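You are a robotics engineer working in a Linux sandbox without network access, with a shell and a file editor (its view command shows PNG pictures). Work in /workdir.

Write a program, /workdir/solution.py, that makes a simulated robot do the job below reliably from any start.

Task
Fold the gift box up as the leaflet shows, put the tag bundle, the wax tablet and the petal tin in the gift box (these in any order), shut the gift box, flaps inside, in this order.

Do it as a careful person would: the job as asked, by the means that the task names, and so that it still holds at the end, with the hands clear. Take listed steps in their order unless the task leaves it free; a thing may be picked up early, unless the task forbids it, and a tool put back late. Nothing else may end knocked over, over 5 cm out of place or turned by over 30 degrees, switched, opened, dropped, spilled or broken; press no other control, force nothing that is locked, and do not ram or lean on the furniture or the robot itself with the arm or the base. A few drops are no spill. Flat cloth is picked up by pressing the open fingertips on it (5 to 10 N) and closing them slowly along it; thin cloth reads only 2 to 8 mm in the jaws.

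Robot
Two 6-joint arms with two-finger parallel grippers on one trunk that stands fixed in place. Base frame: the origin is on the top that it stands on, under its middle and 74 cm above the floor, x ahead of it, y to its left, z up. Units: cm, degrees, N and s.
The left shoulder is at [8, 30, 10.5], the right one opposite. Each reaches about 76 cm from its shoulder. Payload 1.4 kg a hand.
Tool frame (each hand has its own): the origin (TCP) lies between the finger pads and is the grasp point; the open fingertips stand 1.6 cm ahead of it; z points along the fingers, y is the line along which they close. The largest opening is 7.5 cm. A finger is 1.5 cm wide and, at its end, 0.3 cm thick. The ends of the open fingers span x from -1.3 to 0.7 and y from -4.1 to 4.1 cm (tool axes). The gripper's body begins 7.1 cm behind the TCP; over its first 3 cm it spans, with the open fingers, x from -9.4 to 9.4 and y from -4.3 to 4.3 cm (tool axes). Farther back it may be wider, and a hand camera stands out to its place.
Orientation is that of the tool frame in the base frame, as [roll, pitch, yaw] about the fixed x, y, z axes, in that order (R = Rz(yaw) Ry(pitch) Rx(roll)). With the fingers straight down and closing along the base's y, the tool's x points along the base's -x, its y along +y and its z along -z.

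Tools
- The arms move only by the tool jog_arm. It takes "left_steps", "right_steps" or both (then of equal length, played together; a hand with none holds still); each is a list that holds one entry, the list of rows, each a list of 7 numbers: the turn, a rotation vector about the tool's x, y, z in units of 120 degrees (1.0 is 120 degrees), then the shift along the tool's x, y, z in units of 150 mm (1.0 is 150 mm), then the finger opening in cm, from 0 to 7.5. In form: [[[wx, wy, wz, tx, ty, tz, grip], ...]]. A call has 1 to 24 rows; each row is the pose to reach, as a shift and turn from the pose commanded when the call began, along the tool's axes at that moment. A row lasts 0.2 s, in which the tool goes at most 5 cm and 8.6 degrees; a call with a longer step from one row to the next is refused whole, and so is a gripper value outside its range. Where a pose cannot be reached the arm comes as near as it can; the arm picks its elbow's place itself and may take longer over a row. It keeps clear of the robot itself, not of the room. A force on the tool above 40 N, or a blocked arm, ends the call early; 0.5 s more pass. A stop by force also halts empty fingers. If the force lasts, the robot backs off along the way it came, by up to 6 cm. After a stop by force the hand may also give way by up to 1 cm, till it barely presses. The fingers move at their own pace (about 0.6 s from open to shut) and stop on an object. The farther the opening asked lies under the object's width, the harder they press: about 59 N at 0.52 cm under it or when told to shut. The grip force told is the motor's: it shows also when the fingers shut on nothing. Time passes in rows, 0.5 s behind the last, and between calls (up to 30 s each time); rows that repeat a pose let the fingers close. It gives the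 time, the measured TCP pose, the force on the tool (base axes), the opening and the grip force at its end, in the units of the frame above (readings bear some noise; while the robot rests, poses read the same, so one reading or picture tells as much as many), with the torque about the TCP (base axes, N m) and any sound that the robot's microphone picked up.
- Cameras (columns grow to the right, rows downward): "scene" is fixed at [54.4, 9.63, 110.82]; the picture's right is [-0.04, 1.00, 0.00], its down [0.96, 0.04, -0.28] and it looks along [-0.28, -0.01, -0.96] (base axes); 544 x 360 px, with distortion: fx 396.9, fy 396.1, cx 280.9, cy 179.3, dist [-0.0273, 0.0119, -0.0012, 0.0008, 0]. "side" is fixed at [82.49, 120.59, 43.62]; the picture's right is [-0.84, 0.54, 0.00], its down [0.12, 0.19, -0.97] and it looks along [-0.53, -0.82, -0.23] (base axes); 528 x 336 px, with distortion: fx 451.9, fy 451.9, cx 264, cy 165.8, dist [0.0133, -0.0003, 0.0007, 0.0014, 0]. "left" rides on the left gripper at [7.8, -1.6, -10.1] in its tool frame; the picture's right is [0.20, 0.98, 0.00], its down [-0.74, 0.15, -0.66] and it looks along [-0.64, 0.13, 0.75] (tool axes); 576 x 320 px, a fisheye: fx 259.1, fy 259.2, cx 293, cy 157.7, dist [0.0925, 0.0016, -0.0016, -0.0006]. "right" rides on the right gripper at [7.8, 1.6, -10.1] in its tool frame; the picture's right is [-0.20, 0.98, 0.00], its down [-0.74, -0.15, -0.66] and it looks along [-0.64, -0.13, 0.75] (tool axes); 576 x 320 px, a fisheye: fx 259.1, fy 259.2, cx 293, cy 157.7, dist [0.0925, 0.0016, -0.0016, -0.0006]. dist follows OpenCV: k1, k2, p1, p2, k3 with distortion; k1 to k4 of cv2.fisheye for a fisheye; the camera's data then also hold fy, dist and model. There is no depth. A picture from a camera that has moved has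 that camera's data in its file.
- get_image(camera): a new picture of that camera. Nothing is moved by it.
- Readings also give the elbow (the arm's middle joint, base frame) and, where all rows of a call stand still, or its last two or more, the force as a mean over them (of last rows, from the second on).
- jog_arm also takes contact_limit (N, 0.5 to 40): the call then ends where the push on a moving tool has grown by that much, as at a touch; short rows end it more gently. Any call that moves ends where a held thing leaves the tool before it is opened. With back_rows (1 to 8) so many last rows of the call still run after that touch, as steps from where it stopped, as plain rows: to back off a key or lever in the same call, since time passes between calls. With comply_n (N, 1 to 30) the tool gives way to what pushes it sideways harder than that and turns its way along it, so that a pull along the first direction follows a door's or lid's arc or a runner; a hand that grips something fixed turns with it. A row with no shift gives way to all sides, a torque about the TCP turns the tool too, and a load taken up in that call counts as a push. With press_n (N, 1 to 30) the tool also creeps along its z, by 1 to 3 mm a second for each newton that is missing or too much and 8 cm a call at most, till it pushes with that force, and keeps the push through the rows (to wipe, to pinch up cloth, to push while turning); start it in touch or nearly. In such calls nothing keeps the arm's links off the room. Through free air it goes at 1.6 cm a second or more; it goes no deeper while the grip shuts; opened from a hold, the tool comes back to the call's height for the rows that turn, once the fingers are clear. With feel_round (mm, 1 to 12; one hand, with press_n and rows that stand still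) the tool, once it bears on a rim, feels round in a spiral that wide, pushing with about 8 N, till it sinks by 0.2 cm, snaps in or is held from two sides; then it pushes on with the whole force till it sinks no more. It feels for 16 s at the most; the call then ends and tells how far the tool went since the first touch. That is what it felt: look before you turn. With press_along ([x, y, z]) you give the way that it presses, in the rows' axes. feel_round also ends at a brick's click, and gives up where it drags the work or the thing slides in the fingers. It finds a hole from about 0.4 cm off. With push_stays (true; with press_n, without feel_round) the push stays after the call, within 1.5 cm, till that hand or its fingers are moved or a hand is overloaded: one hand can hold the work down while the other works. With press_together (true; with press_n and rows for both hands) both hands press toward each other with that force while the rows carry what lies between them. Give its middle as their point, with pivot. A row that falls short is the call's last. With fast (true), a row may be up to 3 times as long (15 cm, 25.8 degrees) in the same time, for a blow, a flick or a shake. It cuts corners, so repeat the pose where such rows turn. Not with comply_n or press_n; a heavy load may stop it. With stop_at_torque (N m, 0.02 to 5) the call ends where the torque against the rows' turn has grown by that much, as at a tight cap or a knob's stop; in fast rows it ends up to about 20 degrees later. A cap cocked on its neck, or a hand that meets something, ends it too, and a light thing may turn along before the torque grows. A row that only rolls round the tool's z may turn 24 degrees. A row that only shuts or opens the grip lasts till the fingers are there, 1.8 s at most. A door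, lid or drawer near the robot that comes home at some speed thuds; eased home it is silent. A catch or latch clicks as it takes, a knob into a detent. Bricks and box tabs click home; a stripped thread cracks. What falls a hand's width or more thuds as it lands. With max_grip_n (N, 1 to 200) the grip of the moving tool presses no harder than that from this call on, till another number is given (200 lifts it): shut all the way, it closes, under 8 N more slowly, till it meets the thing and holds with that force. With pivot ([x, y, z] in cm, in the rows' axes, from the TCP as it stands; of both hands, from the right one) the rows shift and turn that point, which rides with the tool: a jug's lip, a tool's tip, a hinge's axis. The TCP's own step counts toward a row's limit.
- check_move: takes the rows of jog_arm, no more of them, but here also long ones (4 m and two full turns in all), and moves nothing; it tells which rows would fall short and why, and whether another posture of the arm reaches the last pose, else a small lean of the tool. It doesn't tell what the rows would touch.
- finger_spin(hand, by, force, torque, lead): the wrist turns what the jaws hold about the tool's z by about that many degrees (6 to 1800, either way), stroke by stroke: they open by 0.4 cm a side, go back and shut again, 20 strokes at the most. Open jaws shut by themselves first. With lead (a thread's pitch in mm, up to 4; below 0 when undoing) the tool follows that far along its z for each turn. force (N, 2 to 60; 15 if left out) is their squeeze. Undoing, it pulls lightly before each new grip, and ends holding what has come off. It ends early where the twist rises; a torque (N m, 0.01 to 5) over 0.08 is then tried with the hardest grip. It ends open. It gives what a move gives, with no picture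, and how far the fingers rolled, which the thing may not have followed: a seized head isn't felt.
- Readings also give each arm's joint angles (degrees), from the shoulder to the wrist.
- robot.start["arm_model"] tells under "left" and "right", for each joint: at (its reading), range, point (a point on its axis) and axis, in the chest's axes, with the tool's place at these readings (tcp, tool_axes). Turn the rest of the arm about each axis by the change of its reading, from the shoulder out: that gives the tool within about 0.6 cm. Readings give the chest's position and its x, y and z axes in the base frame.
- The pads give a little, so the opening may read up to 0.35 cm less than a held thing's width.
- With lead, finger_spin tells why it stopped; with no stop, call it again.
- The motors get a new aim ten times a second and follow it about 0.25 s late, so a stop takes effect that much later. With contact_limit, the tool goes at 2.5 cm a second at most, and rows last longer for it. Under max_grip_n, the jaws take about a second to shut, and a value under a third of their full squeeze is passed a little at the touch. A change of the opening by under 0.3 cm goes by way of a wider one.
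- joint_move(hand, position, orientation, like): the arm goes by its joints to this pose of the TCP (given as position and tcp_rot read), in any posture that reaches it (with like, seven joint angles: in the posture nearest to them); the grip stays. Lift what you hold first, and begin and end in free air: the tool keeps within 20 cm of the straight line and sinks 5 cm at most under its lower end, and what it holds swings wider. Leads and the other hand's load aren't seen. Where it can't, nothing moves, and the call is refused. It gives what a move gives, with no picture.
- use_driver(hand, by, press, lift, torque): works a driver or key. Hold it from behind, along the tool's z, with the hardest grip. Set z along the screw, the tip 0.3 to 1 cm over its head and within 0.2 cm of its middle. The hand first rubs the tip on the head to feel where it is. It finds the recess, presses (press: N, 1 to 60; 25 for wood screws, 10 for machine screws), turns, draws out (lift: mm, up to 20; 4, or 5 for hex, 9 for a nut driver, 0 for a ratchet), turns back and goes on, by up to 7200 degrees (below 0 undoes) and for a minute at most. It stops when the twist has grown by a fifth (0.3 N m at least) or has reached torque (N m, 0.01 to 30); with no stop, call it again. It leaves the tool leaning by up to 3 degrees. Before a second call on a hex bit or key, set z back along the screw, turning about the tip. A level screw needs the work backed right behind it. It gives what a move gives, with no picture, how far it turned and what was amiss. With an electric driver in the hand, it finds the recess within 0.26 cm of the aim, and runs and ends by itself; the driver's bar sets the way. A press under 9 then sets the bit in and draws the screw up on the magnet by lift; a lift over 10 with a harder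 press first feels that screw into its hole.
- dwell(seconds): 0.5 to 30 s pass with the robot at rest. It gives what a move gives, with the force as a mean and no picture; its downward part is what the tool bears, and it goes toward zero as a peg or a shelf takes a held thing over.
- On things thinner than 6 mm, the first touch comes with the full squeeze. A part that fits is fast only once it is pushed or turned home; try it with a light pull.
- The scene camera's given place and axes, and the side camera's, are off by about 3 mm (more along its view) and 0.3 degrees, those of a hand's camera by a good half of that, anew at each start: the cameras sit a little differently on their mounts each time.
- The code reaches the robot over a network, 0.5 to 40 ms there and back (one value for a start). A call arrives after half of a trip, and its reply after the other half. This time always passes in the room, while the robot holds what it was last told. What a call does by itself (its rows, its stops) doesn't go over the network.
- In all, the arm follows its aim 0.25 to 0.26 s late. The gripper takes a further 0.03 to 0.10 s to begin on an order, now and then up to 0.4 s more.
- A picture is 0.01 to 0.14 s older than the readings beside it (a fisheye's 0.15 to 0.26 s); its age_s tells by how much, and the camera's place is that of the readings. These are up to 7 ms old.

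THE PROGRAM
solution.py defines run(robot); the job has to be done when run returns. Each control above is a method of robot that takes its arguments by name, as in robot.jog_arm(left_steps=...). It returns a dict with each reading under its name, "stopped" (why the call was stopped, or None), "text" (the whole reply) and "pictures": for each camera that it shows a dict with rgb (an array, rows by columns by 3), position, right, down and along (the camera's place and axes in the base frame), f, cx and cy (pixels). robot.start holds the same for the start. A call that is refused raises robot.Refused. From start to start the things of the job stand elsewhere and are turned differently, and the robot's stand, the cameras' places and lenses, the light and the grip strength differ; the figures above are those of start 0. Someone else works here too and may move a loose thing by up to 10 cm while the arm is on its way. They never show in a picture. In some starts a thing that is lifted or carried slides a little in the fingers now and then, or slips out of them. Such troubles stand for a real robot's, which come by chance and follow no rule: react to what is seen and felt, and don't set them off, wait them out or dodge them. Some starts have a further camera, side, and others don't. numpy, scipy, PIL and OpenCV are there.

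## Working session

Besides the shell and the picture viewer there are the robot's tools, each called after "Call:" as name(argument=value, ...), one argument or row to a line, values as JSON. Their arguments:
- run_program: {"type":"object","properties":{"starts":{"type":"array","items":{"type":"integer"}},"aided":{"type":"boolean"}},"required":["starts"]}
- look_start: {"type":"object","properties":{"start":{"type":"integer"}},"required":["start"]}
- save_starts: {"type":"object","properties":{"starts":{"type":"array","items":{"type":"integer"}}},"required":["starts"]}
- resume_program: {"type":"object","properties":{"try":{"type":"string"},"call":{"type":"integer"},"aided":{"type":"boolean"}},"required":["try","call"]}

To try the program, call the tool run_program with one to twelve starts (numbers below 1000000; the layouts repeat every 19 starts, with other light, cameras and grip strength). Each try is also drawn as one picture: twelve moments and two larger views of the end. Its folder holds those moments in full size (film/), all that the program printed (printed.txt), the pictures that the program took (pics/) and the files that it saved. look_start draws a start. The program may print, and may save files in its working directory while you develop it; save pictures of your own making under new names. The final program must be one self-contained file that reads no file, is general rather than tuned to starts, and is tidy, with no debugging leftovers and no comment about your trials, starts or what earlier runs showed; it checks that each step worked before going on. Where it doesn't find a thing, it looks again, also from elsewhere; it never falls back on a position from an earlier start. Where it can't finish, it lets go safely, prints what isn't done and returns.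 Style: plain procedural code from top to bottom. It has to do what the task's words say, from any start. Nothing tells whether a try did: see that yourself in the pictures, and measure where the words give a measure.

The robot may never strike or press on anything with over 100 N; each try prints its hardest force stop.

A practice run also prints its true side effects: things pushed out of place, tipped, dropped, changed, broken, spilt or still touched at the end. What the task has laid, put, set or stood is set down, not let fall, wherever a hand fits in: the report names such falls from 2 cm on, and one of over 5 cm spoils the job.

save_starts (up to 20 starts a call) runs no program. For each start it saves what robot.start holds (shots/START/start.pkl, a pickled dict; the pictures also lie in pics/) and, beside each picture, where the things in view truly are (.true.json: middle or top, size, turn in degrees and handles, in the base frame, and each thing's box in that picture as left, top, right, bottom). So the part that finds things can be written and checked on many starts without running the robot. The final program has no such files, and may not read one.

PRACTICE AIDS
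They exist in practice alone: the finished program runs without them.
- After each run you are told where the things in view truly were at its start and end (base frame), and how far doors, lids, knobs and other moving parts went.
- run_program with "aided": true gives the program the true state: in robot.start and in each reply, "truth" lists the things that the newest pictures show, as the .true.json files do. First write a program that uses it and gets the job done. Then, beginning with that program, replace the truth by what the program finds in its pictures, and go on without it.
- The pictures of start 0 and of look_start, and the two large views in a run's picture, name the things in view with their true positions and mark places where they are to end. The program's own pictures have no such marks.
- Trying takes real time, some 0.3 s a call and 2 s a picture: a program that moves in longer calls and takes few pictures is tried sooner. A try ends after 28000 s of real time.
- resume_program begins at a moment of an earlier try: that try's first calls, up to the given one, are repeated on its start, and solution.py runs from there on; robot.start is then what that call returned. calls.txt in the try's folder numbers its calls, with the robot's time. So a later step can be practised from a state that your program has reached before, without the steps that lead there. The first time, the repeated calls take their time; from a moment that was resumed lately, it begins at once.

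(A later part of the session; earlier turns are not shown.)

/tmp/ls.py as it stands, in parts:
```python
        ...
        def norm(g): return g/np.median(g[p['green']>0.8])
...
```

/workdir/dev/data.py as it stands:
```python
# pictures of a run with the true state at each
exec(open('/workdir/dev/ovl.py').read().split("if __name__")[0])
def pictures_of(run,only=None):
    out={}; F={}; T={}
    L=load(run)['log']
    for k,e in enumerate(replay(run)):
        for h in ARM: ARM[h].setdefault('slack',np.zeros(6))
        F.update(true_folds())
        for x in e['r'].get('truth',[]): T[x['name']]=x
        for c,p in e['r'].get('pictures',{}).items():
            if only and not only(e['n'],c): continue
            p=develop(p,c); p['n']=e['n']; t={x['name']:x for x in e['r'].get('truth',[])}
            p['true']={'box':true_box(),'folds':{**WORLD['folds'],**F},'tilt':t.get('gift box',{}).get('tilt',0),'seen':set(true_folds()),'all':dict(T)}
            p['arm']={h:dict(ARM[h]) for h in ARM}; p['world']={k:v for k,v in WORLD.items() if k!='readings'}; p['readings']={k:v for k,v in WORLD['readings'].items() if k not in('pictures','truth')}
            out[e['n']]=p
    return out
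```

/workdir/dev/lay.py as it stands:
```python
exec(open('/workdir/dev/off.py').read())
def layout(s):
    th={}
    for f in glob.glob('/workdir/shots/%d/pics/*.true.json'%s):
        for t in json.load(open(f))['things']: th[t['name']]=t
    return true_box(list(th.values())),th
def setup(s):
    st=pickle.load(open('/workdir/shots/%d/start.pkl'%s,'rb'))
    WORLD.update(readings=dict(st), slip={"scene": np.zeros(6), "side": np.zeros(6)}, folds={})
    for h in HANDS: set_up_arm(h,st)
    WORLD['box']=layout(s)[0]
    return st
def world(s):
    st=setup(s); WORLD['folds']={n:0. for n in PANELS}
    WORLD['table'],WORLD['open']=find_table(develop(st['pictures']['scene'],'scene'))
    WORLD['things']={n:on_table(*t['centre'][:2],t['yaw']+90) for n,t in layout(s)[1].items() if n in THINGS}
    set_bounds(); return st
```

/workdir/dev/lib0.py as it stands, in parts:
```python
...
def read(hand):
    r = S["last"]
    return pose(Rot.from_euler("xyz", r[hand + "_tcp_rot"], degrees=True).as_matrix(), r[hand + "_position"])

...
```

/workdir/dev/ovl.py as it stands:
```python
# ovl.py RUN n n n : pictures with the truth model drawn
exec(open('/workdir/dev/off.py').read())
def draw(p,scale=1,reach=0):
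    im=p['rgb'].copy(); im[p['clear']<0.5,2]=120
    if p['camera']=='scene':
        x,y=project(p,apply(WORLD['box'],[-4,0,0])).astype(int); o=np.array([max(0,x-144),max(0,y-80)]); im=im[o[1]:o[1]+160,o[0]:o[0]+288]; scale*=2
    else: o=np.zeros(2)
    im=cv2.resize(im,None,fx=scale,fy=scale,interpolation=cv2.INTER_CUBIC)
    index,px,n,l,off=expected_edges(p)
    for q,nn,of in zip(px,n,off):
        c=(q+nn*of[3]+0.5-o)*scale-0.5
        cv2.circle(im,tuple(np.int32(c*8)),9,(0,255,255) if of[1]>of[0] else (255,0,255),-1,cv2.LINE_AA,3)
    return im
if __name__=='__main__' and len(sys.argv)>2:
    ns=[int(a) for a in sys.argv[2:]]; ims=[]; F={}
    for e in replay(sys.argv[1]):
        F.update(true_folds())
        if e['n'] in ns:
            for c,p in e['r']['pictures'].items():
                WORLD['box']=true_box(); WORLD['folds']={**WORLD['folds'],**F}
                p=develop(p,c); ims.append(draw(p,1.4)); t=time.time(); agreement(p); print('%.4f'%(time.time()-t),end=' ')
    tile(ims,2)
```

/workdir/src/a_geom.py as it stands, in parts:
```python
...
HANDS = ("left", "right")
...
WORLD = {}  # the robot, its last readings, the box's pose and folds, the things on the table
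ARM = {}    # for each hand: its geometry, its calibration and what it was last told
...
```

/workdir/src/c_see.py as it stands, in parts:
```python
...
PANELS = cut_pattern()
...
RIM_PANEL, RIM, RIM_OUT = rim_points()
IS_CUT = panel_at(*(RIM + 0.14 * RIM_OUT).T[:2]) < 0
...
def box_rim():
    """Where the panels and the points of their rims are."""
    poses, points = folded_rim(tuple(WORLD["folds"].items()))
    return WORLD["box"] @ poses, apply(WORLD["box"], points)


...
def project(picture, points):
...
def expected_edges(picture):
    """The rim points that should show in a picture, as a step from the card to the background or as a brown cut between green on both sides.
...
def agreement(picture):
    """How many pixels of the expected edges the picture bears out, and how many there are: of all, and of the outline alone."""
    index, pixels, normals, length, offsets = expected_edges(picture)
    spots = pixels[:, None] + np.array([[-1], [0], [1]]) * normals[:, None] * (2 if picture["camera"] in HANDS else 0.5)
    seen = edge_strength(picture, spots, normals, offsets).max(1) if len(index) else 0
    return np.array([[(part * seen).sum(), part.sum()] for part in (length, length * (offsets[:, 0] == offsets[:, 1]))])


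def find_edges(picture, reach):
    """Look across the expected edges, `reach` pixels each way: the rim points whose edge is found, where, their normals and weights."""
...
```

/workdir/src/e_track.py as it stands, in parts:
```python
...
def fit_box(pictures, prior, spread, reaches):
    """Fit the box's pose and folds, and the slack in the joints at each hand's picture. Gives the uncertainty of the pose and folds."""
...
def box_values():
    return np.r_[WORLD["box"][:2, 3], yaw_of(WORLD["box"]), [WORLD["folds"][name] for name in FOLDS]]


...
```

```bash
cd /workdir && cat dev/dry.py dev/sum.sh && cat > /tmp/geo.py <<'E'
exec(open('/workdir/dev/data.py').read())
R={}
for run in ['039','040','044_start0','044_start2','044_start5']:
    for n,p in pictures_of(run,lambda n,c:c in HANDS).items():
        if p['true']['tilt']>1: continue
        ARM.update(p['arm']); WORLD['box']=p['true']['box']; WORLD['folds']=p['true']['folds']
        fit_box([p],box_values(),np.r_[.2,.2,.5,[.3]*14],(24,16,10,6,3,3))
        a=agreement(p)[1]
        if a[0]<0.85*a[1] or a[1]<400: continue
        idx,px,nn,w=find_edges(p,5); pts=box_rim()[1][idx]; m=((px-project(p,pts))*nn).sum(1)*np.linalg.norm(pts-p['pose'][:3,3],axis=1)/p['f']
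        ex=expected_edges(p); step=dict(zip(ex[0],ex[4][:,0]==ex[4][:,1]))
        for i,v in zip(idx,m):
            nm=list(PANELS)[RIM_PANEL[i]]
            if step[i]: R.setdefault((nm if isinstance(nm,str) else nm[0],int(round(np.degrees(np.arccos(RIM_OUT[i,0])))),bool(IS_CUT[i]),bool(box_rim()[0][RIM_PANEL[i]][2,2]<0.9)),[]).append(v)
for k,v in sorted(R.items()):
    if len(v)>80: print(k,len(v),'%.2f'%np.median(v),end=' | ')
E
export OMP_NUM_THREADS=1 OPENBLAS_NUM_THREADS=1; python3 /tmp/geo.py
```

```text
# dry run of the job against an ideal kinematic robot; every step succeeds. usage: dry.py starts...
exec(open('/workdir/dev/lay.py').read())
class R:
    calls=0
    def jog_arm(s,**k):
        r={'text':'time','stopped':None}; s.calls+=1
        for h in HANDS:
            T=chain(h,ARM[h]['aim'])[0]
            r[h+'_position']=T[:3,3]; r[h+'_tcp_rot']=Rotation.from_matrix(T[:3,:3]).as_euler('xyz',degrees=True); r[h+'_width']=ARM[h]['grip']
        return r
    dwell=jog_arm
def note(r): WORLD['readings'].update(r); return r
tell=lambda *a,**k:None
holds=lambda *a:True
look=lambda c:None
_perform=perform; LAST={}
def perform(paths):
    p=next(iter(paths.values())); LAST.clear()
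    if 'thing' in p[0]: LAST[p[0]['thing']]=p[-3]['pose']@inverse(p[2]['pose'])@WORLD['things'][p[0]['thing']]
    return _perform(paths)
def observe(p,loose=()):
    if loose and LAST: WORLD['things']={**WORLD['things'],**LAST}
    return True
if '-v' not in sys.argv:
    def show(label,cost,paths): print('%s %.1f%s;'%(label.replace('the ','')[:14],cost,next(iter(paths))[0] if paths else ''),end=' ',flush=True)
for s in [int(a) for a in sys.argv[1:] if a.isdigit()]:
    t=time.time(); world(s); WORLD['robot']=R(); retire(); print('== START',s)
    ok = make(TRAY, stands_at_edge) and make(BACK, stands_on_table) and make(LID, stands_on_table) and make(PACK, stands_on_table) and make(LID + SHUT, stands_on_table)
    print('\nRESULT',s,ok,'%.0fs'%(time.time()-t),WORLD['robot'].calls,flush=True)
#!/bin/bash
for r in "$@"; do for d in /workdir/runs/${r}_*; do echo "== $d"; grep -E "after |FAILED|Not done|RESULT|short|stopped|Traceback|Error|^cpu|  reach|resync" $d/printed.txt | sed -E 's/(FE|BE|S)[+-]=(8[0-9]|9[0-9]) ?//g; s/move the box within reach/move/; s/after //' | cut -c1-${W:-110}; done; done
('back', 90, True, False) 477 -0.12 | ('back ear', 0, False, True) 105 0.05 | ('back ear', 90, True, False) 321 0.05 | ('back ear', 90, True, True) 525 0.03 | ('back ear', 119, True, False) 155 0.03 | ('back ear', 119, True, True) 239 0.03 | ('back ear', 180, True, False) 175 0.09 | ('back ear', 180, True, True) 214 0.08 | ('flap', 108, True, False) 550 0.01 | ('flap', 180, True, False) 558 -0.00 | ('flap', 180, True, True) 134 -0.01 | ('floor', 90, False, False) 109 0.03 | ('front', 0, False, True) 165 -0.01 | ('front', 90, True, False) 292 -0.03 | ('front', 90, True, True) 91 -0.01 | ('front', 180, False, True) 105 -0.01 | ('front ear', 0, True, False) 253 0.01 | ('front ear',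 0, True, True) 151 0.04 | ('front ear', 62, True, False) 196 0.02 | ('front ear', 62, True, True) 166 -0.00 | ('front ear', 90, True, False) 472 0.03 | ('front ear', 90, True, True) 412 -0.00 | ('inner', 0, True, False) 1340 0.00 | ('inner', 0, True, True) 143 -0.01 | ('inner', 54, True, False) 132 0.05 | ('inner', 87, True, False) 605 -0.03 | ('lid', 90, True, False) 268 -0.00 | ('lid', 180, True, False) 83 -0.06 | ('side', 90, False, True) 391 -0.02 | ('side', 90, True, False) 1042 -0.01 | ('side', 90, True, True) 1649 -0.03 | ('side', 180, False, True) 99 -0.00 | ('top', 90, True, False) 102 -0.01 | ('top', 180, False, True) 177 0.02 | ('wing', 27, True, False) 336 0.05 | ('wing', 50, True, False) 447 0.00 | ('wing', 69, True, False) 518 0.04 | ('wing', 69, True, True) 84 -0.00 | ('wing', 90, True, False) 1047 0.03 | ('wing', 90, True, True) 126 0.03 | ('wing', 161, True, False) 666 0.00 | 
```

```bash
cd /workdir && wc -l src/*.py dev/*.py && cat src/a_geom.py src/b_arm.py
```

```text
    94 src/a_geom.py
   264 src/b_arm.py
   356 src/c_see.py
   236 src/d_plan.py
    71 src/dbg.py
   139 src/e_track.py
   357 src/f_fold.py
   278 src/g_job.py
    13 dev/aid.py
    45 dev/ba.py
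    12 dev/begin.py
   103 dev/box.py
    18 dev/cam.py
    16 dev/data.py
    29 dev/dry.py
    17 dev/e1.py
    31 dev/e10.py
    17 dev/e11.py
    35 dev/e12.py
    45 dev/e13.py
    28 dev/e14.py
    36 dev/e15.py
    43 dev/e16.py
    40 dev/e17.py
    36 dev/e18.py
    31 dev/e2.py
    21 dev/e3.py
    41 dev/e4.py
    20 dev/e5.py
    26 dev/e6.py
    27 dev/e7.py
    21 dev/e8.py
    11 dev/e9.py
    17 dev/lay.py
   171 dev/lib0.py
    14 dev/mont.py
    17 dev/off.py
     7 dev/ov.py
    22 dev/ovl.py
     6 dev/raw.py
    19 dev/res.py
    34 dev/res2.py
    12 dev/t.py
     4 dev/tl.py
    38 dev/trk.py
  2918 total
import functools
import itertools
import re

import cv2
import numpy as np
from scipy.spatial import cKDTree
from scipy.spatial.distance import cdist
from scipy.spatial.transform import Rotation

HANDS = ("left", "right")
SIDE = {"left": 1, "right": -1}
OTHER = {"left": "right", "right": "left"}
NEAR = {1: "left", -1: "right"}
UP = np.array([0.0, 0.0, 1.0])

WORLD = {}  # the robot, its last readings, the box's pose and folds, the things on the table
ARM = {}    # for each hand: its geometry, its calibration and what it was last told


# ---------------------------------------------------------------- geometry

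def unit(v):
    v = np.asarray(v, float)
    return v / np.linalg.norm(v)


def pose(R, p):
    T = np.zeros(np.broadcast_shapes(np.shape(R)[:-2], np.shape(p)[:-1]) + (4, 4))
    T[..., :3, :3], T[..., :3, 3], T[..., 3, 3] = R, p, 1
    return T


def shifted(p):
    return pose(np.eye(3), p)


def turn(axis, degrees):
    x, y, z = unit(axis)
    K = np.array([[0, -z, y], [z, 0, -x], [-y, x, 0]])
    angle = np.radians(degrees)[..., None, None]
    return np.eye(3) + np.sin(angle) * K + (1 - np.cos(angle)) * (K @ K)


def about(point, axis, degrees):
    R = turn(axis, degrees)
    return pose(R, point - R @ np.asarray(point, float))


def nudge(x):
    """A motion given as three shifts in cm and a rotation vector in degrees."""
    return pose(cv2.Rodrigues(np.radians(x[3:6]))[0], x[:3])


def on_table(x, y, yaw):
    return pose(turn(UP, yaw), [x, y, 0])


def yaw_of(T):
    return np.degrees(np.arctan2(T[1, 0], T[0, 0]))


def inverse(T):
    return np.linalg.inv(T)


def apply(T, points):
    """Points carried by a pose, or by each of a row of poses."""
    points = np.asarray(points, float)
    if points.ndim == 1:
        return T[..., :3, :3] @ points + T[..., :3, 3]
    return points @ np.swapaxes(T[..., :3, :3], -1, -2) + T[..., None, :3, 3]


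def between(A, B):
    D = inverse(A) @ B
    return np.concatenate([D[..., :3, 3], Rotation.from_matrix(D[..., :3, :3]).as_rotvec(degrees=True)], -1)


def heading(azimuth, dip=0.0):
    a, d = np.radians([azimuth, dip])
    return np.array([np.cos(a) * np.cos(d), np.sin(a) * np.cos(d), -np.sin(d)])


def facing(z, x):
    """The orientation whose z is z and whose x is as near x as can be."""
    z = unit(z)
    x = unit(x - z * (z @ x))
    return np.column_stack([x, np.cross(z, x), z])


def placed(R, at, point):
    """The pose of orientation R that has its own `point` at `at`."""
    return pose(R, np.asarray(at, float) - R @ np.asarray(point, float))

# ---------------------------------------------------------------- the arms

JOINTS = [0, 1, 3, 4, 5, 6]
STIFFNESS = np.radians([80, 80, 80, 10, 10, 10])         # N m per degree of lag
FRICTION = np.array([0.42, 0.9, 0.9, 0.75, 0.62, 0.58])  # degrees that a joint trails its aim
PLAY = 0.18                                              # degrees that a link trails its motor
DRAG = np.array([0, 0, 0, 0.7, 0, 0])                    # rows that it trails the others
SAG = np.array([0, 0.08, 0.28, 0.15, 0.15, 0])           # degrees per N m, unseen by the motors
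SQUARE = np.array([0.0, 0, 90, 90, 90, 0])               # the posture with every axis along one of the base's
LINK_MIDDLES = (np.eye(6) + np.eye(6, k=1))[:5] / 2
BORNE = np.triu(np.ones((6, 6))) * [0, 1.5, 1.0, 0.45, 0.4, 0.7]  # kg of each link that each joint bears
WIDE = 7.5
TIP = np.array([-0.1, 0.0, 1.6])


def set_up_arm(hand, start):
    model = start["arm_model"][hand]
    chest = pose(np.array(start["chest axes"]).T, start["chest position"])
    tool = pose(Rotation.from_matrix(np.array(model["tool_axes"]).T).as_matrix(), model["tcp"])
    ARM[hand] = arm = {
        "points": apply(chest, model["point"])[JOINTS],
        "axes": np.array([unit(chest[:3, :3] @ model["axis"][j]) for j in JOINTS]),
        "zero": np.array(model["at"])[JOINTS],
        "home": np.array(model["at"])[JOINTS],
        "range": np.maximum(np.array(model["range"])[JOINTS], [[-360], [-70], [-360], [-360], [-360], [-360]]),
        "tool": chest @ tool,
        "push": np.zeros(3),
        "lead": np.zeros(6),
        "slack": np.zeros(6),
        "grip": WIDE,
        "failed": [],
        "told": read_pose(hand),
    }
    tool, points, axes = chain(hand, SQUARE)
    points[:, 1] = points[0, 1]
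    arm.update(zero=SQUARE, tool=tool, points=points, axes=np.round(axes))
    arm["mount"] = inverse(read_pose(hand)) @ given_camera(start["pictures"][hand])
    arm["home load"] = weight_load(hand, arm["home"])
    arm["aim"] = read_joints(hand)
    set_errors(hand, np.zeros(15))


def link_motions(hand, q):
    """How each link of the ideal arm has moved from the square posture."""
    arm = ARM[hand]
    return list(itertools.accumulate(map(about, arm["points"], arm["axes"], np.moveaxis(q - arm["zero"], -1, 0)), np.matmul))


def chain(hand, q):
    """Tool pose, joint points and joint axes of the ideal arm."""
    arm, links = ARM[hand], link_motions(hand, q)
    return (links[-1] @ arm["tool"], np.stack([apply(T, point) for T, point in zip(links, arm["points"])], -2),
            np.stack([T[..., :3, :3] @ axis for T, axis in zip(links, arm["axes"])], -2))


def solve_chain(hand, T):
    """Joint angles of the ideal arm for the tool pose T. Out of reach, they lie beyond the joints' stops."""
    arm = ARM[hand]
    base, shoulder, elbow, bend, swivel, roll = arm["points"]
    wrist = np.r_[roll[:2], swivel[2]]
    upper, fore, short = (complex(v[2], v[0]) for v in (elbow - shoulder, bend - elbow, wrist - bend))
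    D = T @ inverse(arm["tool"])
    x, y, z = np.moveaxis(apply(D, wrist) - base, -1, 0)
    swung = np.degrees(np.arctan2(y, x))
    M = turn(UP, -swung) @ D[..., :3, :3]
    pitch = np.arctan2(M[..., 0, 2], M[..., 2, 2])
    span = z + 1j * np.hypot(x, y) - complex(*(shoulder - base)[[2, 0]]) - short * np.exp(1j * pitch)
    cosine = (np.abs(span) ** 2 - abs(upper) ** 2 - abs(fore) ** 2) / (2 * abs(upper * fore))
    third = np.where(cosine < 0.98, np.arccos(np.clip(cosine, -1, 1)), -2) - np.angle(fore / upper)
    second = np.angle(span / (upper + fore * np.exp(1j * third)))
    angles = np.stack([np.radians(swung), second, third, pitch - second - third,
                       -np.arcsin(np.clip(M[..., 1, 2], -1, 1)), np.arctan2(M[..., 1, 0], M[..., 1, 1])], -1)
    return SQUARE + np.degrees(angles) * np.sign(arm["axes"].sum(1))


def weight_load(hand, q):
    """Torque of the arm's own weight on each joint, N m."""
    T, points, axes = chain(hand, q)
    centres = np.concatenate([LINK_MIDDLES @ points, apply(T, [[-4, 0, -9]])], -2)
    moments = BORNE @ centres - BORNE.sum(1)[:, None] * points
    return 0.0981 * (moments[..., 0] * axes[..., 1] - moments[..., 1] * axes[..., 0])


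def set_errors(hand, errors):
    """errors: six joint offsets, the tool's shift in the home posture, and the camera's slip on its mount."""
    arm = ARM[hand]
    arm["errors"] = errors
    arm["shift"] = chain(hand, arm["home"])[0][:3, 3] - chain(hand, arm["home"] + errors[:6])[0][:3, 3] + errors[6:9]


def unseen(hand, q):
    arm = ARM[hand]
    return arm["errors"][:6] + arm["slack"] + SAG * (weight_load(hand, q) - arm["home load"])


def true_pose(hand, q):
    """Where the tool truly is when the motors read q."""
    return shifted(ARM[hand]["shift"]) @ chain(hand, q + unseen(hand, q))[0]


def joints_for(hand, T):
    """What the motors must read for the tool to be truly at T."""
    q = solve_chain(hand, shifted(-ARM[hand]["shift"]) @ T)
    return q - unseen(hand, q)


def room(hand, q):
    """Degrees from q to the nearest stop of a joint."""
    return np.minimum(q - ARM[hand]["range"][:, 0], ARM[hand]["range"][:, 1] - q).min(-1)


def read_pose(hand):
    readings = WORLD["readings"]
    R = Rotation.from_euler("xyz", readings[hand + "_tcp_rot"], degrees=True).as_matrix()
    return pose(R, readings[hand + "_position"])


def read_joints(hand):
    return solve_chain(hand, read_pose(hand))


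def where(hand):
    return true_pose(hand, read_joints(hand))


def aimed(hand):
    return true_pose(hand, ARM[hand]["aim"])


def note(reply):
    WORLD["readings"].update(reply)
    WORLD["clicks"] += str(reply.get("heard")).count("click")
    return reply


def fill_in(paths, step, spin, least=1):
    """Poses along straight lines through the given ones, `step` cm and `spin` degrees apart at most, and how far along each is."""
    paths = np.array(paths)
    gaps = np.array([between(path[:-1], path[1:]) for path in paths])
    sizes = np.maximum(np.linalg.norm(gaps[..., :3], axis=2) / step, np.linalg.norm(gaps[..., 3:], axis=2) / spin)
    counts = np.ceil(np.maximum(sizes.max(0), least) - 0.01).astype(int)
    parts = [(k, (i + 1) / count) for k, count in enumerate(counts) for i in range(count)]
    return [np.array([path[k] @ nudge(own[k] * t) for k, t in parts]) for path, own in zip(paths, gaps)], np.sum(parts, 1)


def levers(hand, q):
    """How far the fingertips go for a radian of each joint."""
    T, points, axes = chain(hand, q)
    return np.cross(axes, apply(T, TIP)[..., None, :] - points)


def lag_for(hand, qs, pushes):
    """How far the soft joints must be told beyond their places for the fingertips to push like that."""
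    return (levers(hand, qs) * np.asarray(pushes)[:, None]).sum(2) / 100 / STIFFNESS


def send(poses, grips, **options):
    """Tell both arms their poses and openings, row by row. Card that springs from the jaws stops a call; the rest is then sent again."""
    while len(grips[0]):
        poses, along = fill_in([[ARM[hand]["told"], *own] for hand, own in zip(HANDS, poses)], 4.5, 7.5)
        grips, steps, done = np.array(grips)[:, np.ceil(along - 1.001).astype(int)], {}, 24
        for hand, own, grip in zip(HANDS, poses, grips):
            moves = between(ARM[hand]["told"], own[:done])
            steps[hand + "_steps"] = [np.c_[moves[:, 3:] / 120, moves[:, :3] / 15, grip[:done]].tolist()]
            ARM[hand]["told"] = own[:done][-1]
        reply = note(WORLD["robot"].jog_arm(**steps, **options))
        if reply["stopped"]:
            for hand in HANDS:
                ARM[hand]["told"] = read_pose(hand)
            sprung = re.search(r"in row (\d+).*left the tool", reply["text"])
            if not sprung:
                for hand in HANDS:
                    ARM[hand].update(aim=read_joints(hand), lead=np.zeros(6), push=np.zeros(3))
                return False
            done = int(sprung[1]) - 1
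        poses, grips = [own[done:] for own in poses], grips[:, done:]
    return all(float(miss) < 1.5 for miss in re.findall(r"short by ([\d.]+) cm", reply["text"]))


def play(rows, **options):
    """Run rows of joint angles, openings and pushes. Each joint is led by its friction and by the lag that gives the push."""
    count = len(next(iter(rows.values()))[0])
    poses, grips = ({hand: [ARM[hand][key]] * count for hand in HANDS} for key in ("told", "grip"))
    for hand, (qs, grips[hand], pushes) in rows.items():
        leads = [ARM[hand]["lead"]]
        for change in np.diff(qs, axis=0, prepend=[read_joints(hand)]):
            leads.append(np.clip(leads[-1] + 6 * change, -FRICTION, FRICTION))
        poses[hand] = chain(hand, qs + leads[1:] + lag_for(hand, qs, pushes) + DRAG * np.diff(qs, axis=0, append=qs[-1:]))[0]
        ARM[hand].update(aim=qs[-1], lead=leads[-1], push=pushes[-1], grip=grips[hand][-1])
    return send(list(poses.values()), list(grips.values()), **options)


def stop(T, grip, push=(0, 0, 0), step=2.0, **more):
    """A point of a hand's path: its pose, its opening, the force it exerts, and the cm a row on the way there."""
    return {"pose": T, "grip": grip, "push": np.array(push, float), "step": step, **more}


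def here(hand):
    return stop(aimed(hand), ARM[hand]["grip"], ARM[hand]["push"])


def follow(paths, rest=0, **options):
    """Move hands together in straight lines through the stops of their paths."""
    poses, grips, pushes, steps = (np.array([[point[key] for point in [here(hand)] + path] for hand, path in paths.items()])
                                   for key in ("pose", "grip", "push", "step"))
    ramps = np.maximum(1, np.linalg.norm(np.diff(pushes, axis=1), axis=2).max(0) / 5)
    poses, along = fill_in(poses, steps[:, 1:], 5, ramps)
    keep, marks, rows = np.minimum(np.arange(len(along) + rest), len(along) - 1), np.arange(grips.shape[1]), {}
    for k, hand in enumerate(paths):
        qs = joints_for(hand, poses[k][keep])
        if room(hand, qs).min() < 0:
            return False
        rows[hand] = (qs, np.interp(along[keep], marks, grips[k]),
                      np.array([np.interp(along[keep], marks, part) for part in pushes[k].T]).T)
    return play(rows, **options)


def missing_push(hand):
    """The force that would bring the fingertips from where they are to where they should be."""
    arms = levers(hand, ARM[hand]["aim"])
    softness = arms.T @ (arms / STIFFNESS[:, None]) * np.radians(0.01) + 0.08 * np.eye(3)
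    return np.linalg.solve(softness, apply(aimed(hand), TIP) - apply(where(hand), TIP))


def holds(hand, width):
    return width[0] < WORLD["readings"][hand + "_width"] < width[1]


def work(paths, **options):
    """Run paths side by side. A stop of the first may ask to `rest` some rows, `wait` some seconds, `insist` with up to so many N,
    be made only `unless` so many clicks were heard, or check the `width` that the jaws hold. False if cut short or that check fails."""
    worker, first, WORLD["clicks"] = next(iter(paths)), 0, 0
    extra = {hand: np.zeros(3) for hand in paths}
    for last, point in enumerate(paths[worker], 1):
        if WORLD["clicks"] >= point.get("unless", np.inf):
            first = last
        if first == last or last < len(paths[worker]) and not {"rest", "insist"} & set(point):
            continue
        most = point.get("insist", 0)
        extra = {hand: more * most / max(most, np.linalg.norm(more), 1) for hand, more in extra.items()}
        parts = {hand: [dict(each, push=each["push"] + extra[hand]) for each in paths[hand][first:last]] for hand in paths}
        done = follow(parts, point.get("rest", 0), **options)
        tell("  %d" % last, *paths)  # DEV
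        if not done or not holds(worker, point.get("width", (-9, 99))):
            return False
        if "wait" in point:
            note(WORLD["robot"].dwell(seconds=point["wait"]))
        extra = {hand: (more + missing_push(hand)) * (most > 0) for hand, more in extra.items()}
        first = last
    return True


def swing(hand, way, grip, rest=1):
    """Move a hand by its joints through the postures of `way`."""
    way = np.array([ARM[hand]["aim"], *way])
    fine = np.vstack([np.linspace(a, b, 9) for a, b in zip(way, way[1:])])
    poses = chain(hand, fine)[0]
    gaps = between(poses[:-1], poses[1:])
    rows = np.r_[0, np.cumsum(np.maximum(np.linalg.norm(gaps[:, :3], axis=1) / 3, np.linalg.norm(gaps[:, 3:], axis=1) / 5.5))]
    count = int(rows[-1]) + 1
    times = np.r_[0.4, np.arange(1, count), count - 0.4, [count] * (rest + 1)] * rows[-1] / count
    qs = np.array([np.interp(times, rows, joint) for joint in fine.T]).T
    return play({hand: (qs, np.full(len(qs), float(grip)), np.zeros((len(qs), 3)))})
```

```bash
cd /workdir && cat src/c_see.py
```

```text
# ---------------------------------------------------------------- the box and the cameras

# The box's frame: origin under the middle of its floor, x to the front wall, y to the left side, z up.
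CARD = 0.3
FRONT, FLANK, HEIGHT = 6.25, 9.15, 4.3
THINGS = {"tag bundle": (8.0, 4.8, 1.6), "wax tablet": (6.2, 3.8, 1.6), "petal tin": (4.6, 4.6, 1.7)}
# Corners of a finger (y from its pad outward) and of half the gripper's body, as the hand's own camera sees them.
FINGER_CORNERS = np.array([[0.3, 0, 1.6], [-0.6, 0, 1.6], [-0.6, 0.4, 1.6], [0.6, 0, -6.5], [0.6, 2.2, -4.2], [0.6, 2.2, -6.5], [-9, 0, -5], [-3, 2.2, -3]])
PALM_CORNERS = np.array([[0.8, 0, -6.4], [0.8, 4.5, -6.4], [0.8, 4.5, -12], [0.8, 0, -12]])


def mirrored(half):
    return half + [(x, -y) for x, y in half[::-1]]


def cut_pattern():
    """For each panel: its parent, a point and the direction of its crease, and its outline when flat."""
    panels = {
        "floor": (None, (0, 0), (1, 0), mirrored([(FRONT, FLANK), (-FRONT, FLANK)])),
        "front": ("floor", (FRONT, 0), (0, -1), mirrored([(10.55, 9.3), (FRONT, 9.3)])),
        "top": ("front", (10.55, 0), (0, -1), mirrored([(11.25, 8.85), (10.55, 8.85)])),
        "inner": ("top", (11.25, 0), (0, -1),
                  mirrored([(15.22, 3.4), (15.5, 3.6), (15.5, 6.5), (15.22, 6.7), (15.22, 8.65), (11.25, 8.85)])),
        "back": ("floor", (-FRONT, 0), (0, 1), mirrored([(-FRONT, 9.3), (-10.55, 9.3)])),
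        "lid": ("back", (-10.55, 0), (0, 1), mirrored([(-10.55, 8.7), (-22.1, 8.7)])),
        "flap": ("lid", (-22.1, 0), (0, 1), mirrored([(-22.1, 8.1), (-25.48, 7.0)])),
    }
    for s in (1, -1):
        for name, parent, point, axis, outline in (
            ("side", "floor", (0, FLANK * s), (s, 0), [(5.9, FLANK), (5.9, 13.45), (-5.9, 13.45), (-5.9, FLANK)]),
            ("front ear", ("side", s), (5.9, 0), (0, -1), [(11.4, 9.6), (11.4, 12.2), (9.5, 13.2), (5.9, 13.2), (5.9, 9.6)]),
            ("back ear", ("side", s), (-5.9, 0), (0, 1), [(-5.9, 9.6), (-5.9, 13.2), (-9, 13.2), (-10.8, 12.2), (-10.8, 9.6)]),
            ("wing", "lid", (0, 8.7 * s), (s, 0),
             [(-11.1, 8.7), (-11.8, 10.1), (-13.3, 11.35), (-15.2, 12.08), (-20.1, 12.08), (-21.25, 8.7)]),
        ):
            panels[name, s] = (parent, point, axis, [(x, y * s) for x, y in outline])
    return panels


PANELS = cut_pattern()


def panel_poses(folds):
    poses = {}
    for name, (parent, point, axis, _) in PANELS.items():
        poses[name] = poses.get(parent, np.eye(4)) @ about([*point, CARD / 2], [*axis, 0], folds.get(name, 0))
    return poses


def panel_map():
    """The flat blank at a pixel a millimetre, with its origin in the middle: the number of the panel there, or -1."""
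    numbers = np.full((641, 641), -1, np.int32)
    for number, panel in enumerate(PANELS.values()):
        cv2.fillPoly(numbers, [np.int32(np.round(np.array(panel[3]) * 160 + 5120))], number, shift=4)
    return numbers


def panel_at(x, y):
    return PANEL_MAP[tuple((np.clip(10 * part, -320, 320) + 320.5).astype(int) for part in (y, x))]


def rim_points():
    """Points along the flat panels' outlines: the number of their panel, their place, and the way out of the panel."""
    rows = []
    for number, panel in enumerate(PANELS.values()):
        corners = np.array([[x, y, CARD / 2] for x, y in panel[3]])
        for a, b in zip(corners, np.roll(corners, -1, 0)):
            count, out = round(np.linalg.norm(b - a) / 0.45), unit(np.cross(b - a, UP) * cv2.contourArea(np.float32(panel[3]), True))
            rows += [(number, a + (b - a) * (k + 0.5) / count, out) for k in range(count)]
    return map(np.array, zip(*rows))


def panel_grid(number, outline):
    """Points all over a flat panel."""
    x, y = np.mgrid[-26:16:0.7, -14:14:0.7]
    inside = panel_at(x, y) == number
    return np.array([[*spot, CARD / 2] for spot in [*zip(x[inside], y[inside]), *outline, *RIM[RIM_PANEL == number, :2]]])


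PANEL_MAP = panel_map()
RIM_PANEL, RIM, RIM_OUT = rim_points()
IS_CUT = panel_at(*(RIM + 0.14 * RIM_OUT).T[:2]) < 0
GRIDS = {name: panel_grid(number, panel[3]) for number, (name, panel) in enumerate(PANELS.items())}


@functools.lru_cache(4)
def folded_rim(folds):
    poses = np.array(list(panel_poses(dict(folds)).values()))
    return poses, np.einsum("nij,nj->ni", poses[RIM_PANEL, :3, :3], RIM) + poses[RIM_PANEL, :3, 3]


def box_rim():
    """Where the panels and the points of their rims are."""
    poses, points = folded_rim(tuple(WORLD["folds"].items()))
    return WORLD["box"] @ poses, apply(WORLD["box"], points)


def given_camera(picture):
    R = np.column_stack([picture["right"], picture["down"], picture["along"]])
    return pose(Rotation.from_matrix(R).as_matrix(), picture["position"])


def place_camera(picture, slack=np.zeros(6)):
    """Note where a picture was truly taken from, given the slack in the joints at that moment."""
    name, picture["slack"] = picture["camera"], slack
    if name in HANDS:
        picture["pose"] = true_pose(name, picture["joints"] + slack - ARM[name]["slack"]) @ ARM[name]["mount"] @ nudge(ARM[name]["errors"][9:])
    else:
        picture["pose"] = given_camera(picture) @ nudge(WORLD["slip"]["scene"])


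def project(picture, points):
    c = (np.asarray(points, float) - picture["pose"][:3, 3]) @ picture["pose"][:3, :3]
    k = picture.get("dist", np.zeros(5))
    if picture.get("model") == "fisheye":
        r = np.hypot(c[..., 0], c[..., 1]) + 1e-9
        t = np.arctan2(r, c[..., 2])
        t2 = np.minimum(t * t, 2.5)
        scale = t * (1 + t2 * (k[0] + t2 * (k[1] + t2 * (k[2] + t2 * k[3])))) / r
        x, y = c[..., 0] * scale, c[..., 1] * scale
    else:
        a, b = c[..., 0] / c[..., 2], c[..., 1] / c[..., 2]
        r2 = np.minimum(a * a + b * b, 2.0)
        scale = 1 + r2 * (k[0] + r2 * (k[1] + r2 * k[4]))
        x = a * scale + 2 * k[2] * a * b + k[3] * (r2 + 2 * a * a)
        y = b * scale + k[2] * (r2 + 2 * b * b) + 2 * k[3] * a * b
    return np.stack([picture["f"] * x + picture["cx"], picture.get("fy", picture["f"]) * y + picture["cy"]], -1)


def sample(image, pixels):
    pixels = pixels.astype(np.float32)
    return cv2.remap(image, pixels[..., 0], pixels[..., 1], cv2.INTER_LINEAR, borderMode=cv2.BORDER_CONSTANT)


def develop(picture, camera):
    """Add to a picture what the measurements need: how green each pixel is, and the arm's posture."""
    smooth = cv2.GaussianBlur(picture["rgb"].astype(np.float32), (0, 0), 0.7)
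    excess = np.maximum(smooth[..., 1] - smooth[..., 0], 0)
    green = excess / (smooth[..., 1] + smooth[..., 0] + 12)
    green /= np.median(green[green > 0.12]) if (green > 0.12).any() else 1.0
    picture = dict(picture, camera=camera, smooth=smooth, green=np.minimum(green, 1),
                   cues=np.dstack([np.minimum(green, 1) / 0.7, np.log(excess + 3) / 0.4]))
    if camera in HANDS:
        tool = given_camera(picture) @ inverse(ARM[camera]["mount"])
        picture["joints"] = solve_chain(camera, tool) - PLAY * ARM[camera]["lead"] / FRICTION
    place_camera(picture)
    picture["clear"] = not_robot(picture)
    picture["card"] = cv2.resize((2 * picture["green"] - 1) * picture["clear"], None, fx=0.5, fy=0.5, interpolation=cv2.INTER_AREA)
    return picture


def not_robot(picture):
    """1 on the pixels that the robot does not hide."""
    name, camera, mask = picture["camera"], picture["pose"], np.ones(picture["green"].shape, np.float32)
    balls = np.vstack([MAST] + [arm_balls(hand, read_joints(hand), ARM[hand]["grip"]) for hand in HANDS if hand != name])
    circle = turn(UP, np.arange(0, 360, 30))[:, :, 0]
    for *centre, radius in balls:
        ray = centre - camera[:3, 3]
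        if ray @ camera[:3, 2] > radius:
            ring = centre + (radius + 1.0) * circle @ facing(ray, camera[:3, 0]).T
            cv2.fillPoly(mask, [np.int32(project(picture, ring))], 0)
    for s in (1, -1) * (name in HANDS):
        finger = (FINGER_CORNERS + [0, WORLD["readings"][name + "_width"] / 2, 0]) * [1, s, 1]
        for corners in (finger, PALM_CORNERS * [1, s, 1]):
            cv2.fillPoly(mask, [cv2.convexHull(np.int32(project(picture, apply(camera @ inverse(ARM[name]["mount"]), corners))))], 0)
    return cv2.erode(mask, np.ones((13, 13)) if name in HANDS else np.ones((3, 3)), borderValue=0)


def look(camera):
    return develop(note(WORLD["robot"].get_image(camera=camera))["pictures"][camera], camera)


def expected_edges(picture):
    """The rim points that should show in a picture, as a step from the card to the background or as a brown cut between green on both sides.
    For each: its number, pixel and normal, the length it stands for, and how far along the normal to find green twice, no green, and the edge."""
    camera, (poses, points) = picture["pose"], box_rim()
    pixels = project(picture, points)
    index = np.flatnonzero(sample(picture["clear"], pixels[None])[0] > 0.5)
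    rays, axes = points[index] - camera[:3, 3], poses[RIM_PANEL[index], :3, :3]
    distance, out = np.linalg.norm(rays, axis=1), np.einsum("nij,nj->ni", axes, RIM_OUT[index])
    along = np.cross(axes[..., 2], out)
    aside = np.cross(rays, along)
    aside /= np.linalg.norm(aside, axis=1, keepdims=True)
    half = CARD / 2 * np.abs((axes[..., 2] * aside).sum(1)) * picture["f"] / distance
    probes = rays + np.multiply.outer([-1, 0, 1], ((half + 1.5) * distance / picture["f"])[:, None] * aside)
    eyes = np.float32(apply(inverse(poses), camera[:3, 3]).T[..., None, None])
    ways = np.float32(np.tensordot(poses[:, :3, :3].T, probes, (1, 2)))
    depth = (np.float32([0, CARD])[:, None, None, None] - eyes[2]) / (ways[2] + 1e-9)
    hit = (panel_at(eyes[0] + depth * ways[0], eyes[1] + depth * ways[1]) == np.arange(len(poses))[:, None, None]) & (depth > 0)
    hidden = (hit[:, :, 1] & (depth[:, :, 1] < 1 - 0.5 / distance) & (np.arange(len(poses))[:, None] != RIM_PANEL[index])).any((0, 1))
    (before, _, beyond), cut = hit.any((0, 1)), IS_CUT[index] & ((out * rays).sum(1) < 0)
    step, line = before != beyond, before & beyond & cut & (half > 0.35)
    ahead = project(picture, points[index] + 0.45 * along) - pixels[index]
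    length = np.linalg.norm(ahead, axis=1) + 1e-9
    normals = ahead[:, ::-1] * [-1, 1] * (np.where(before, 1, -1) / length)[:, None]
    inside = np.where(cut, -half, half) - 3
    offsets = np.where(line, [-half - 4, half + 4, 0 * half, 0 * half], [inside, inside, half + 2.5, half]).T
    index, pixels, normals, length, offsets = (part[(step | line) & ~hidden] for part in (index, pixels[index], normals, length, offsets))
    crowding = np.maximum(0, 1 - cdist(pixels, pixels) / 6) @ length / 6
    return index, pixels, normals, length / np.maximum(crowding, 1), offsets


def edge_strength(picture, spots, normals, offsets):
    """How much the picture looks like the expected edges, 0 to 1, when each is moved to each of its spots."""
    a, b, c = (sample(picture["cues"], spots + (normals * offsets[:, k, None])[:, None]) for k in range(3))
    step, line = np.moveaxis(np.minimum(a, b) - c, 2, 0)
    return np.where(offsets[:, 1:2] > offsets[:, :1], line, step).clip(0, 1)


def agreement(picture):
    """How many pixels of the expected edges the picture bears out, and how many there are: of all, and of the outline alone."""
    index, pixels, normals, length, offsets = expected_edges(picture)
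    spots = pixels[:, None] + np.array([[-1], [0], [1]]) * normals[:, None] * (2 if picture["camera"] in HANDS else 0.5)
    seen = edge_strength(picture, spots, normals, offsets).max(1) if len(index) else 0
    return np.array([[(part * seen).sum(), part.sum()] for part in (length, length * (offsets[:, 0] == offsets[:, 1]))])


def find_edges(picture, reach):
    """Look across the expected edges, `reach` pixels each way: the rim points whose edge is found, where, their normals and weights."""
    index, pixels, normals, length, offsets = expected_edges(picture)
    if len(index) == 0:
        return index, pixels, normals, length
    tried, each, line = np.arange(-reach, reach + 0.01, 0.5), np.arange(len(index)), offsets[:, 1:2] > offsets[:, :1]
    spots = pixels[:, None] + tried[:, None] * normals[:, None]
    inner, outer = (sample(picture["smooth"], spots + (normals * np.where(line, side * (offsets[:, 1:2] - 3), offsets[:, 3:] + side))[:, None])
                    for side in (-0.5, 0.5))
    peaks = np.where(line, 200 + (inner + outer) @ [1, -1, 0], (outer - inner) @ [0.7, 0.15, 0.15])
    score = (edge_strength(picture, spots, normals, offsets) > 0.7) * peaks * np.exp(-0.5 * (tried / reach) ** 2)
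    best = np.clip(score.argmax(1), 1, len(tried) - 2)
    for _ in range(6):
        best = np.clip(best + peaks[each[:, None], best[:, None] + [-1, 0, 1]].argmax(1) - 1, 1, len(tried) - 2)
    a, b, c = peaks[each, best - 1], peaks[each, best], peaks[each, best + 1]
    offset = tried[best] + 0.5 * np.clip(0.5 * (a - c) / np.minimum(a - 2 * b + c, -1e-6), -1, 1)
    found = score.max(1) > 2
    return index[found], (pixels + offset[:, None] * normals)[found], normals[found], length[found] / 12


def fit_outline(pictures, adopt, guess, prior, spread, reaches):
    """Tune values, which adopt(values) puts into effect, till the box's rims lie on their edges in the pictures. Gives their uncertainty."""
    values = np.array(guess, float)

    def misses(x):
        adopt(x)
        points = box_rim()[1]
        return np.concatenate([((project(picture, points[index]) - pixels) * normals).sum(1)
                               for picture, (index, pixels, normals, _) in zip(pictures, edges)])

    for reach in reaches:
        adopt(values)
        spans = [reach if picture["camera"] in HANDS else max(2, reach / 3) for picture in pictures]
        edges = list(map(find_edges, pictures, spans))
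        noise = np.repeat(spans, [len(found[0]) for found in edges]) / 3
        miss, trust = misses(values), np.concatenate([found[3] for found in edges]) / noise ** 2
        J = np.array([(misses(values + 0.01 * e) - miss) / 0.01 for e in np.eye(len(values))]).T
        change = np.zeros(len(values))
        for ease in (2, 1.4, 1, 1, 1):
            weight = trust / (1 + ((miss + J @ change) / noise / ease) ** 2) ** 2
            H = J.T @ (J * weight[:, None]) + np.diag(spread ** -2.0)
            change = -np.linalg.solve(H, J.T @ (weight * miss) + (values - prior) / spread ** 2)
        values += change
    adopt(values)
    return np.sqrt(np.diag(np.linalg.inv(H)))


def overlap(picture):
    """How many more pixels of card than of background the picture shows within the box's outline."""
    pixels, mask = np.int32(8 * project(picture, box_rim()[1]) - 4), np.zeros_like(picture["card"])
    for number in range(len(PANELS)):
        cv2.fillPoly(mask, [pixels[RIM_PANEL == number]], 4, shift=4)
    return np.vdot(mask, picture["card"])


def climb(merit, best, strides):
    """Three values near the given ones with the highest merit."""
    for stride in strides:
        best = max((best + stride * np.array(way) for way in itertools.product((0, 1, -1), repeat=3)), key=merit)
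    return best


def search_box(pictures, turns):
    """Lay the box roughly over its area in the pictures: from where it was, or, turned, from the largest green patch in the last one."""
    def merit(x):
        WORLD["box"] = on_table(x[0], x[1], 3 * x[2])
        return sum(overlap(picture) / (8 if picture["camera"] in HANDS else 1) for picture in pictures)

    grid, (x, y), yaw = np.arange(-60, 80, 0.5), WORLD["box"][:2, 3], yaw_of(WORLD["box"])
    card = from_above(pictures[-1], pictures[-1]["green"], np.eye(4), grid, grid) > 0.5
    _, _, sizes, middles = cv2.connectedComponentsWithStats(np.uint8(card))
    middle, own = grid[0] + middles[np.argmax([0, *sizes[1:, 4]])] / 2, apply(inverse(WORLD["box"]), box_rim()[1].mean(0))
    starts = sorted((np.r_[middle - (turn(UP, yaw + more) @ own)[:2], (yaw + more) / 3] for more in turns), key=merit)[-len(turns) // 4:]
    merit(max((climb(merit, start, (3, 2, 2, 1, 1, 0.5, 0.25)) for start in [np.r_[x, y, yaw / 3], *starts]), key=merit))


def rough_wrist_offsets(hand, pictures):
    """The wrist's offsets that lay the blank best over its area in the pictures."""
    def merit(offsets):
        set_errors(hand, np.r_[0, 0, 0, offsets, np.zeros(9)])
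        for picture in pictures:
            place_camera(picture)
        return sum(map(overlap, pictures))

    return np.r_[0, 0, 0, climb(merit, np.zeros(3), (4, 4, 2, 2, 1, 1, 0.5)), np.zeros(9)]


ERROR_SPREAD = np.r_[0.4, 0.4, 0.4, 4, 2, 4, [0.35] * 3, [0.15] * 6]


def fit_calibration(pictures):
    """Find both arms' errors, the scene camera's slip and the blank's pose from pictures of the flat blank."""
    def adopt(x):
        set_errors("left", x[:15])
        set_errors("right", x[15:30])
        WORLD["slip"]["scene"] = x[30:36]
        WORLD["box"] = on_table(*x[36:])
        for picture in pictures:
            place_camera(picture)

    place = np.r_[WORLD["box"][:2, 3], yaw_of(WORLD["box"])]
    rough = [rough_wrist_offsets(hand, [p for p in pictures if p["camera"] == hand]) for hand in HANDS]
    spread = np.r_[ERROR_SPREAD, ERROR_SPREAD, 0.3, 0.3, 0.6, [0.3] * 3, 3, 3, 5]
    fit_outline(pictures, adopt, np.r_[rough[0], rough[1], np.zeros(6), place], np.r_[np.zeros(36), place], spread, (24, 16, 12, 8, 6, 6))


def from_above(picture, image, frame, xs, ys):
    """An image of the picture, resampled on a grid of a frame's x-y plane."""
    x, y = np.meshgrid(xs, ys)
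    return sample(image, project(picture, apply(frame, np.stack([x, y, 0 * x], -1))))


def find_table(picture):
    """The table's front edge as a frame whose x points off the table, and whether floor is seen beyond each of its sides."""
    grid = np.arange(-80, 80.01, 0.25)
    colour = from_above(picture, picture["smooth"], np.eye(4), grid, grid)
    card = from_above(picture, picture["green"], np.eye(4), grid, grid) > 0.2
    tint = (colour[..., 0] - colour[..., 2]) / (colour[..., 0] + colour[..., 2] + 10)
    around = (cv2.dilate(np.uint8(card), np.ones((41, 41))) > 0) & ~card
    usable = cv2.erode(~card * from_above(picture, picture["clear"], np.eye(4), grid, grid), np.ones((3, 3)))
    unlike = np.clip((tint - np.median(tint[around])) / 0.16, 0, 1)
    maps = np.float32(np.dstack([usable * unlike, usable * (1 - unlike)]))

    def turned(yaw):
        return cv2.warpAffine(maps, cv2.getRotationMatrix2D((len(grid) // 2,) * 2, float(yaw), 1), maps.shape[:2])

    def edge_at(yaw, width):
        floor, top = np.moveaxis(turned(yaw), 2, 0)
        steps = (top[:, :-2 * width] * floor[:, 2 * width:] - floor[:, :-2 * width] * top[:, 2 * width:]).sum(0)
        steps[grid[width:-width] < max(15, heading(yaw) @ WORLD["box"][:3, 3] - 5)] = 0
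        return steps.max(), yaw, grid[width + steps.argmax()]

    yaw = max(edge_at(yaw_of(WORLD["box"]) + change, 5) for change in range(-60, 61, 2))[1]
    _, yaw, distance = max(edge_at(yaw + change, 2) for change in np.arange(-2.5, 2.6, 0.25))
    floor = turned(yaw)[:, (grid > distance - 45) & (grid < distance - 3), 0] > 0.8
    is_open = {s: floor[s * grid > 25].sum() / 16 > 180 for s in (1, -1)}
    distance -= 2.5 * max(0, heading(yaw) @ picture["position"] - distance) / picture["position"][2]
    return on_table(*distance * heading(yaw)[:2], yaw), is_open
```

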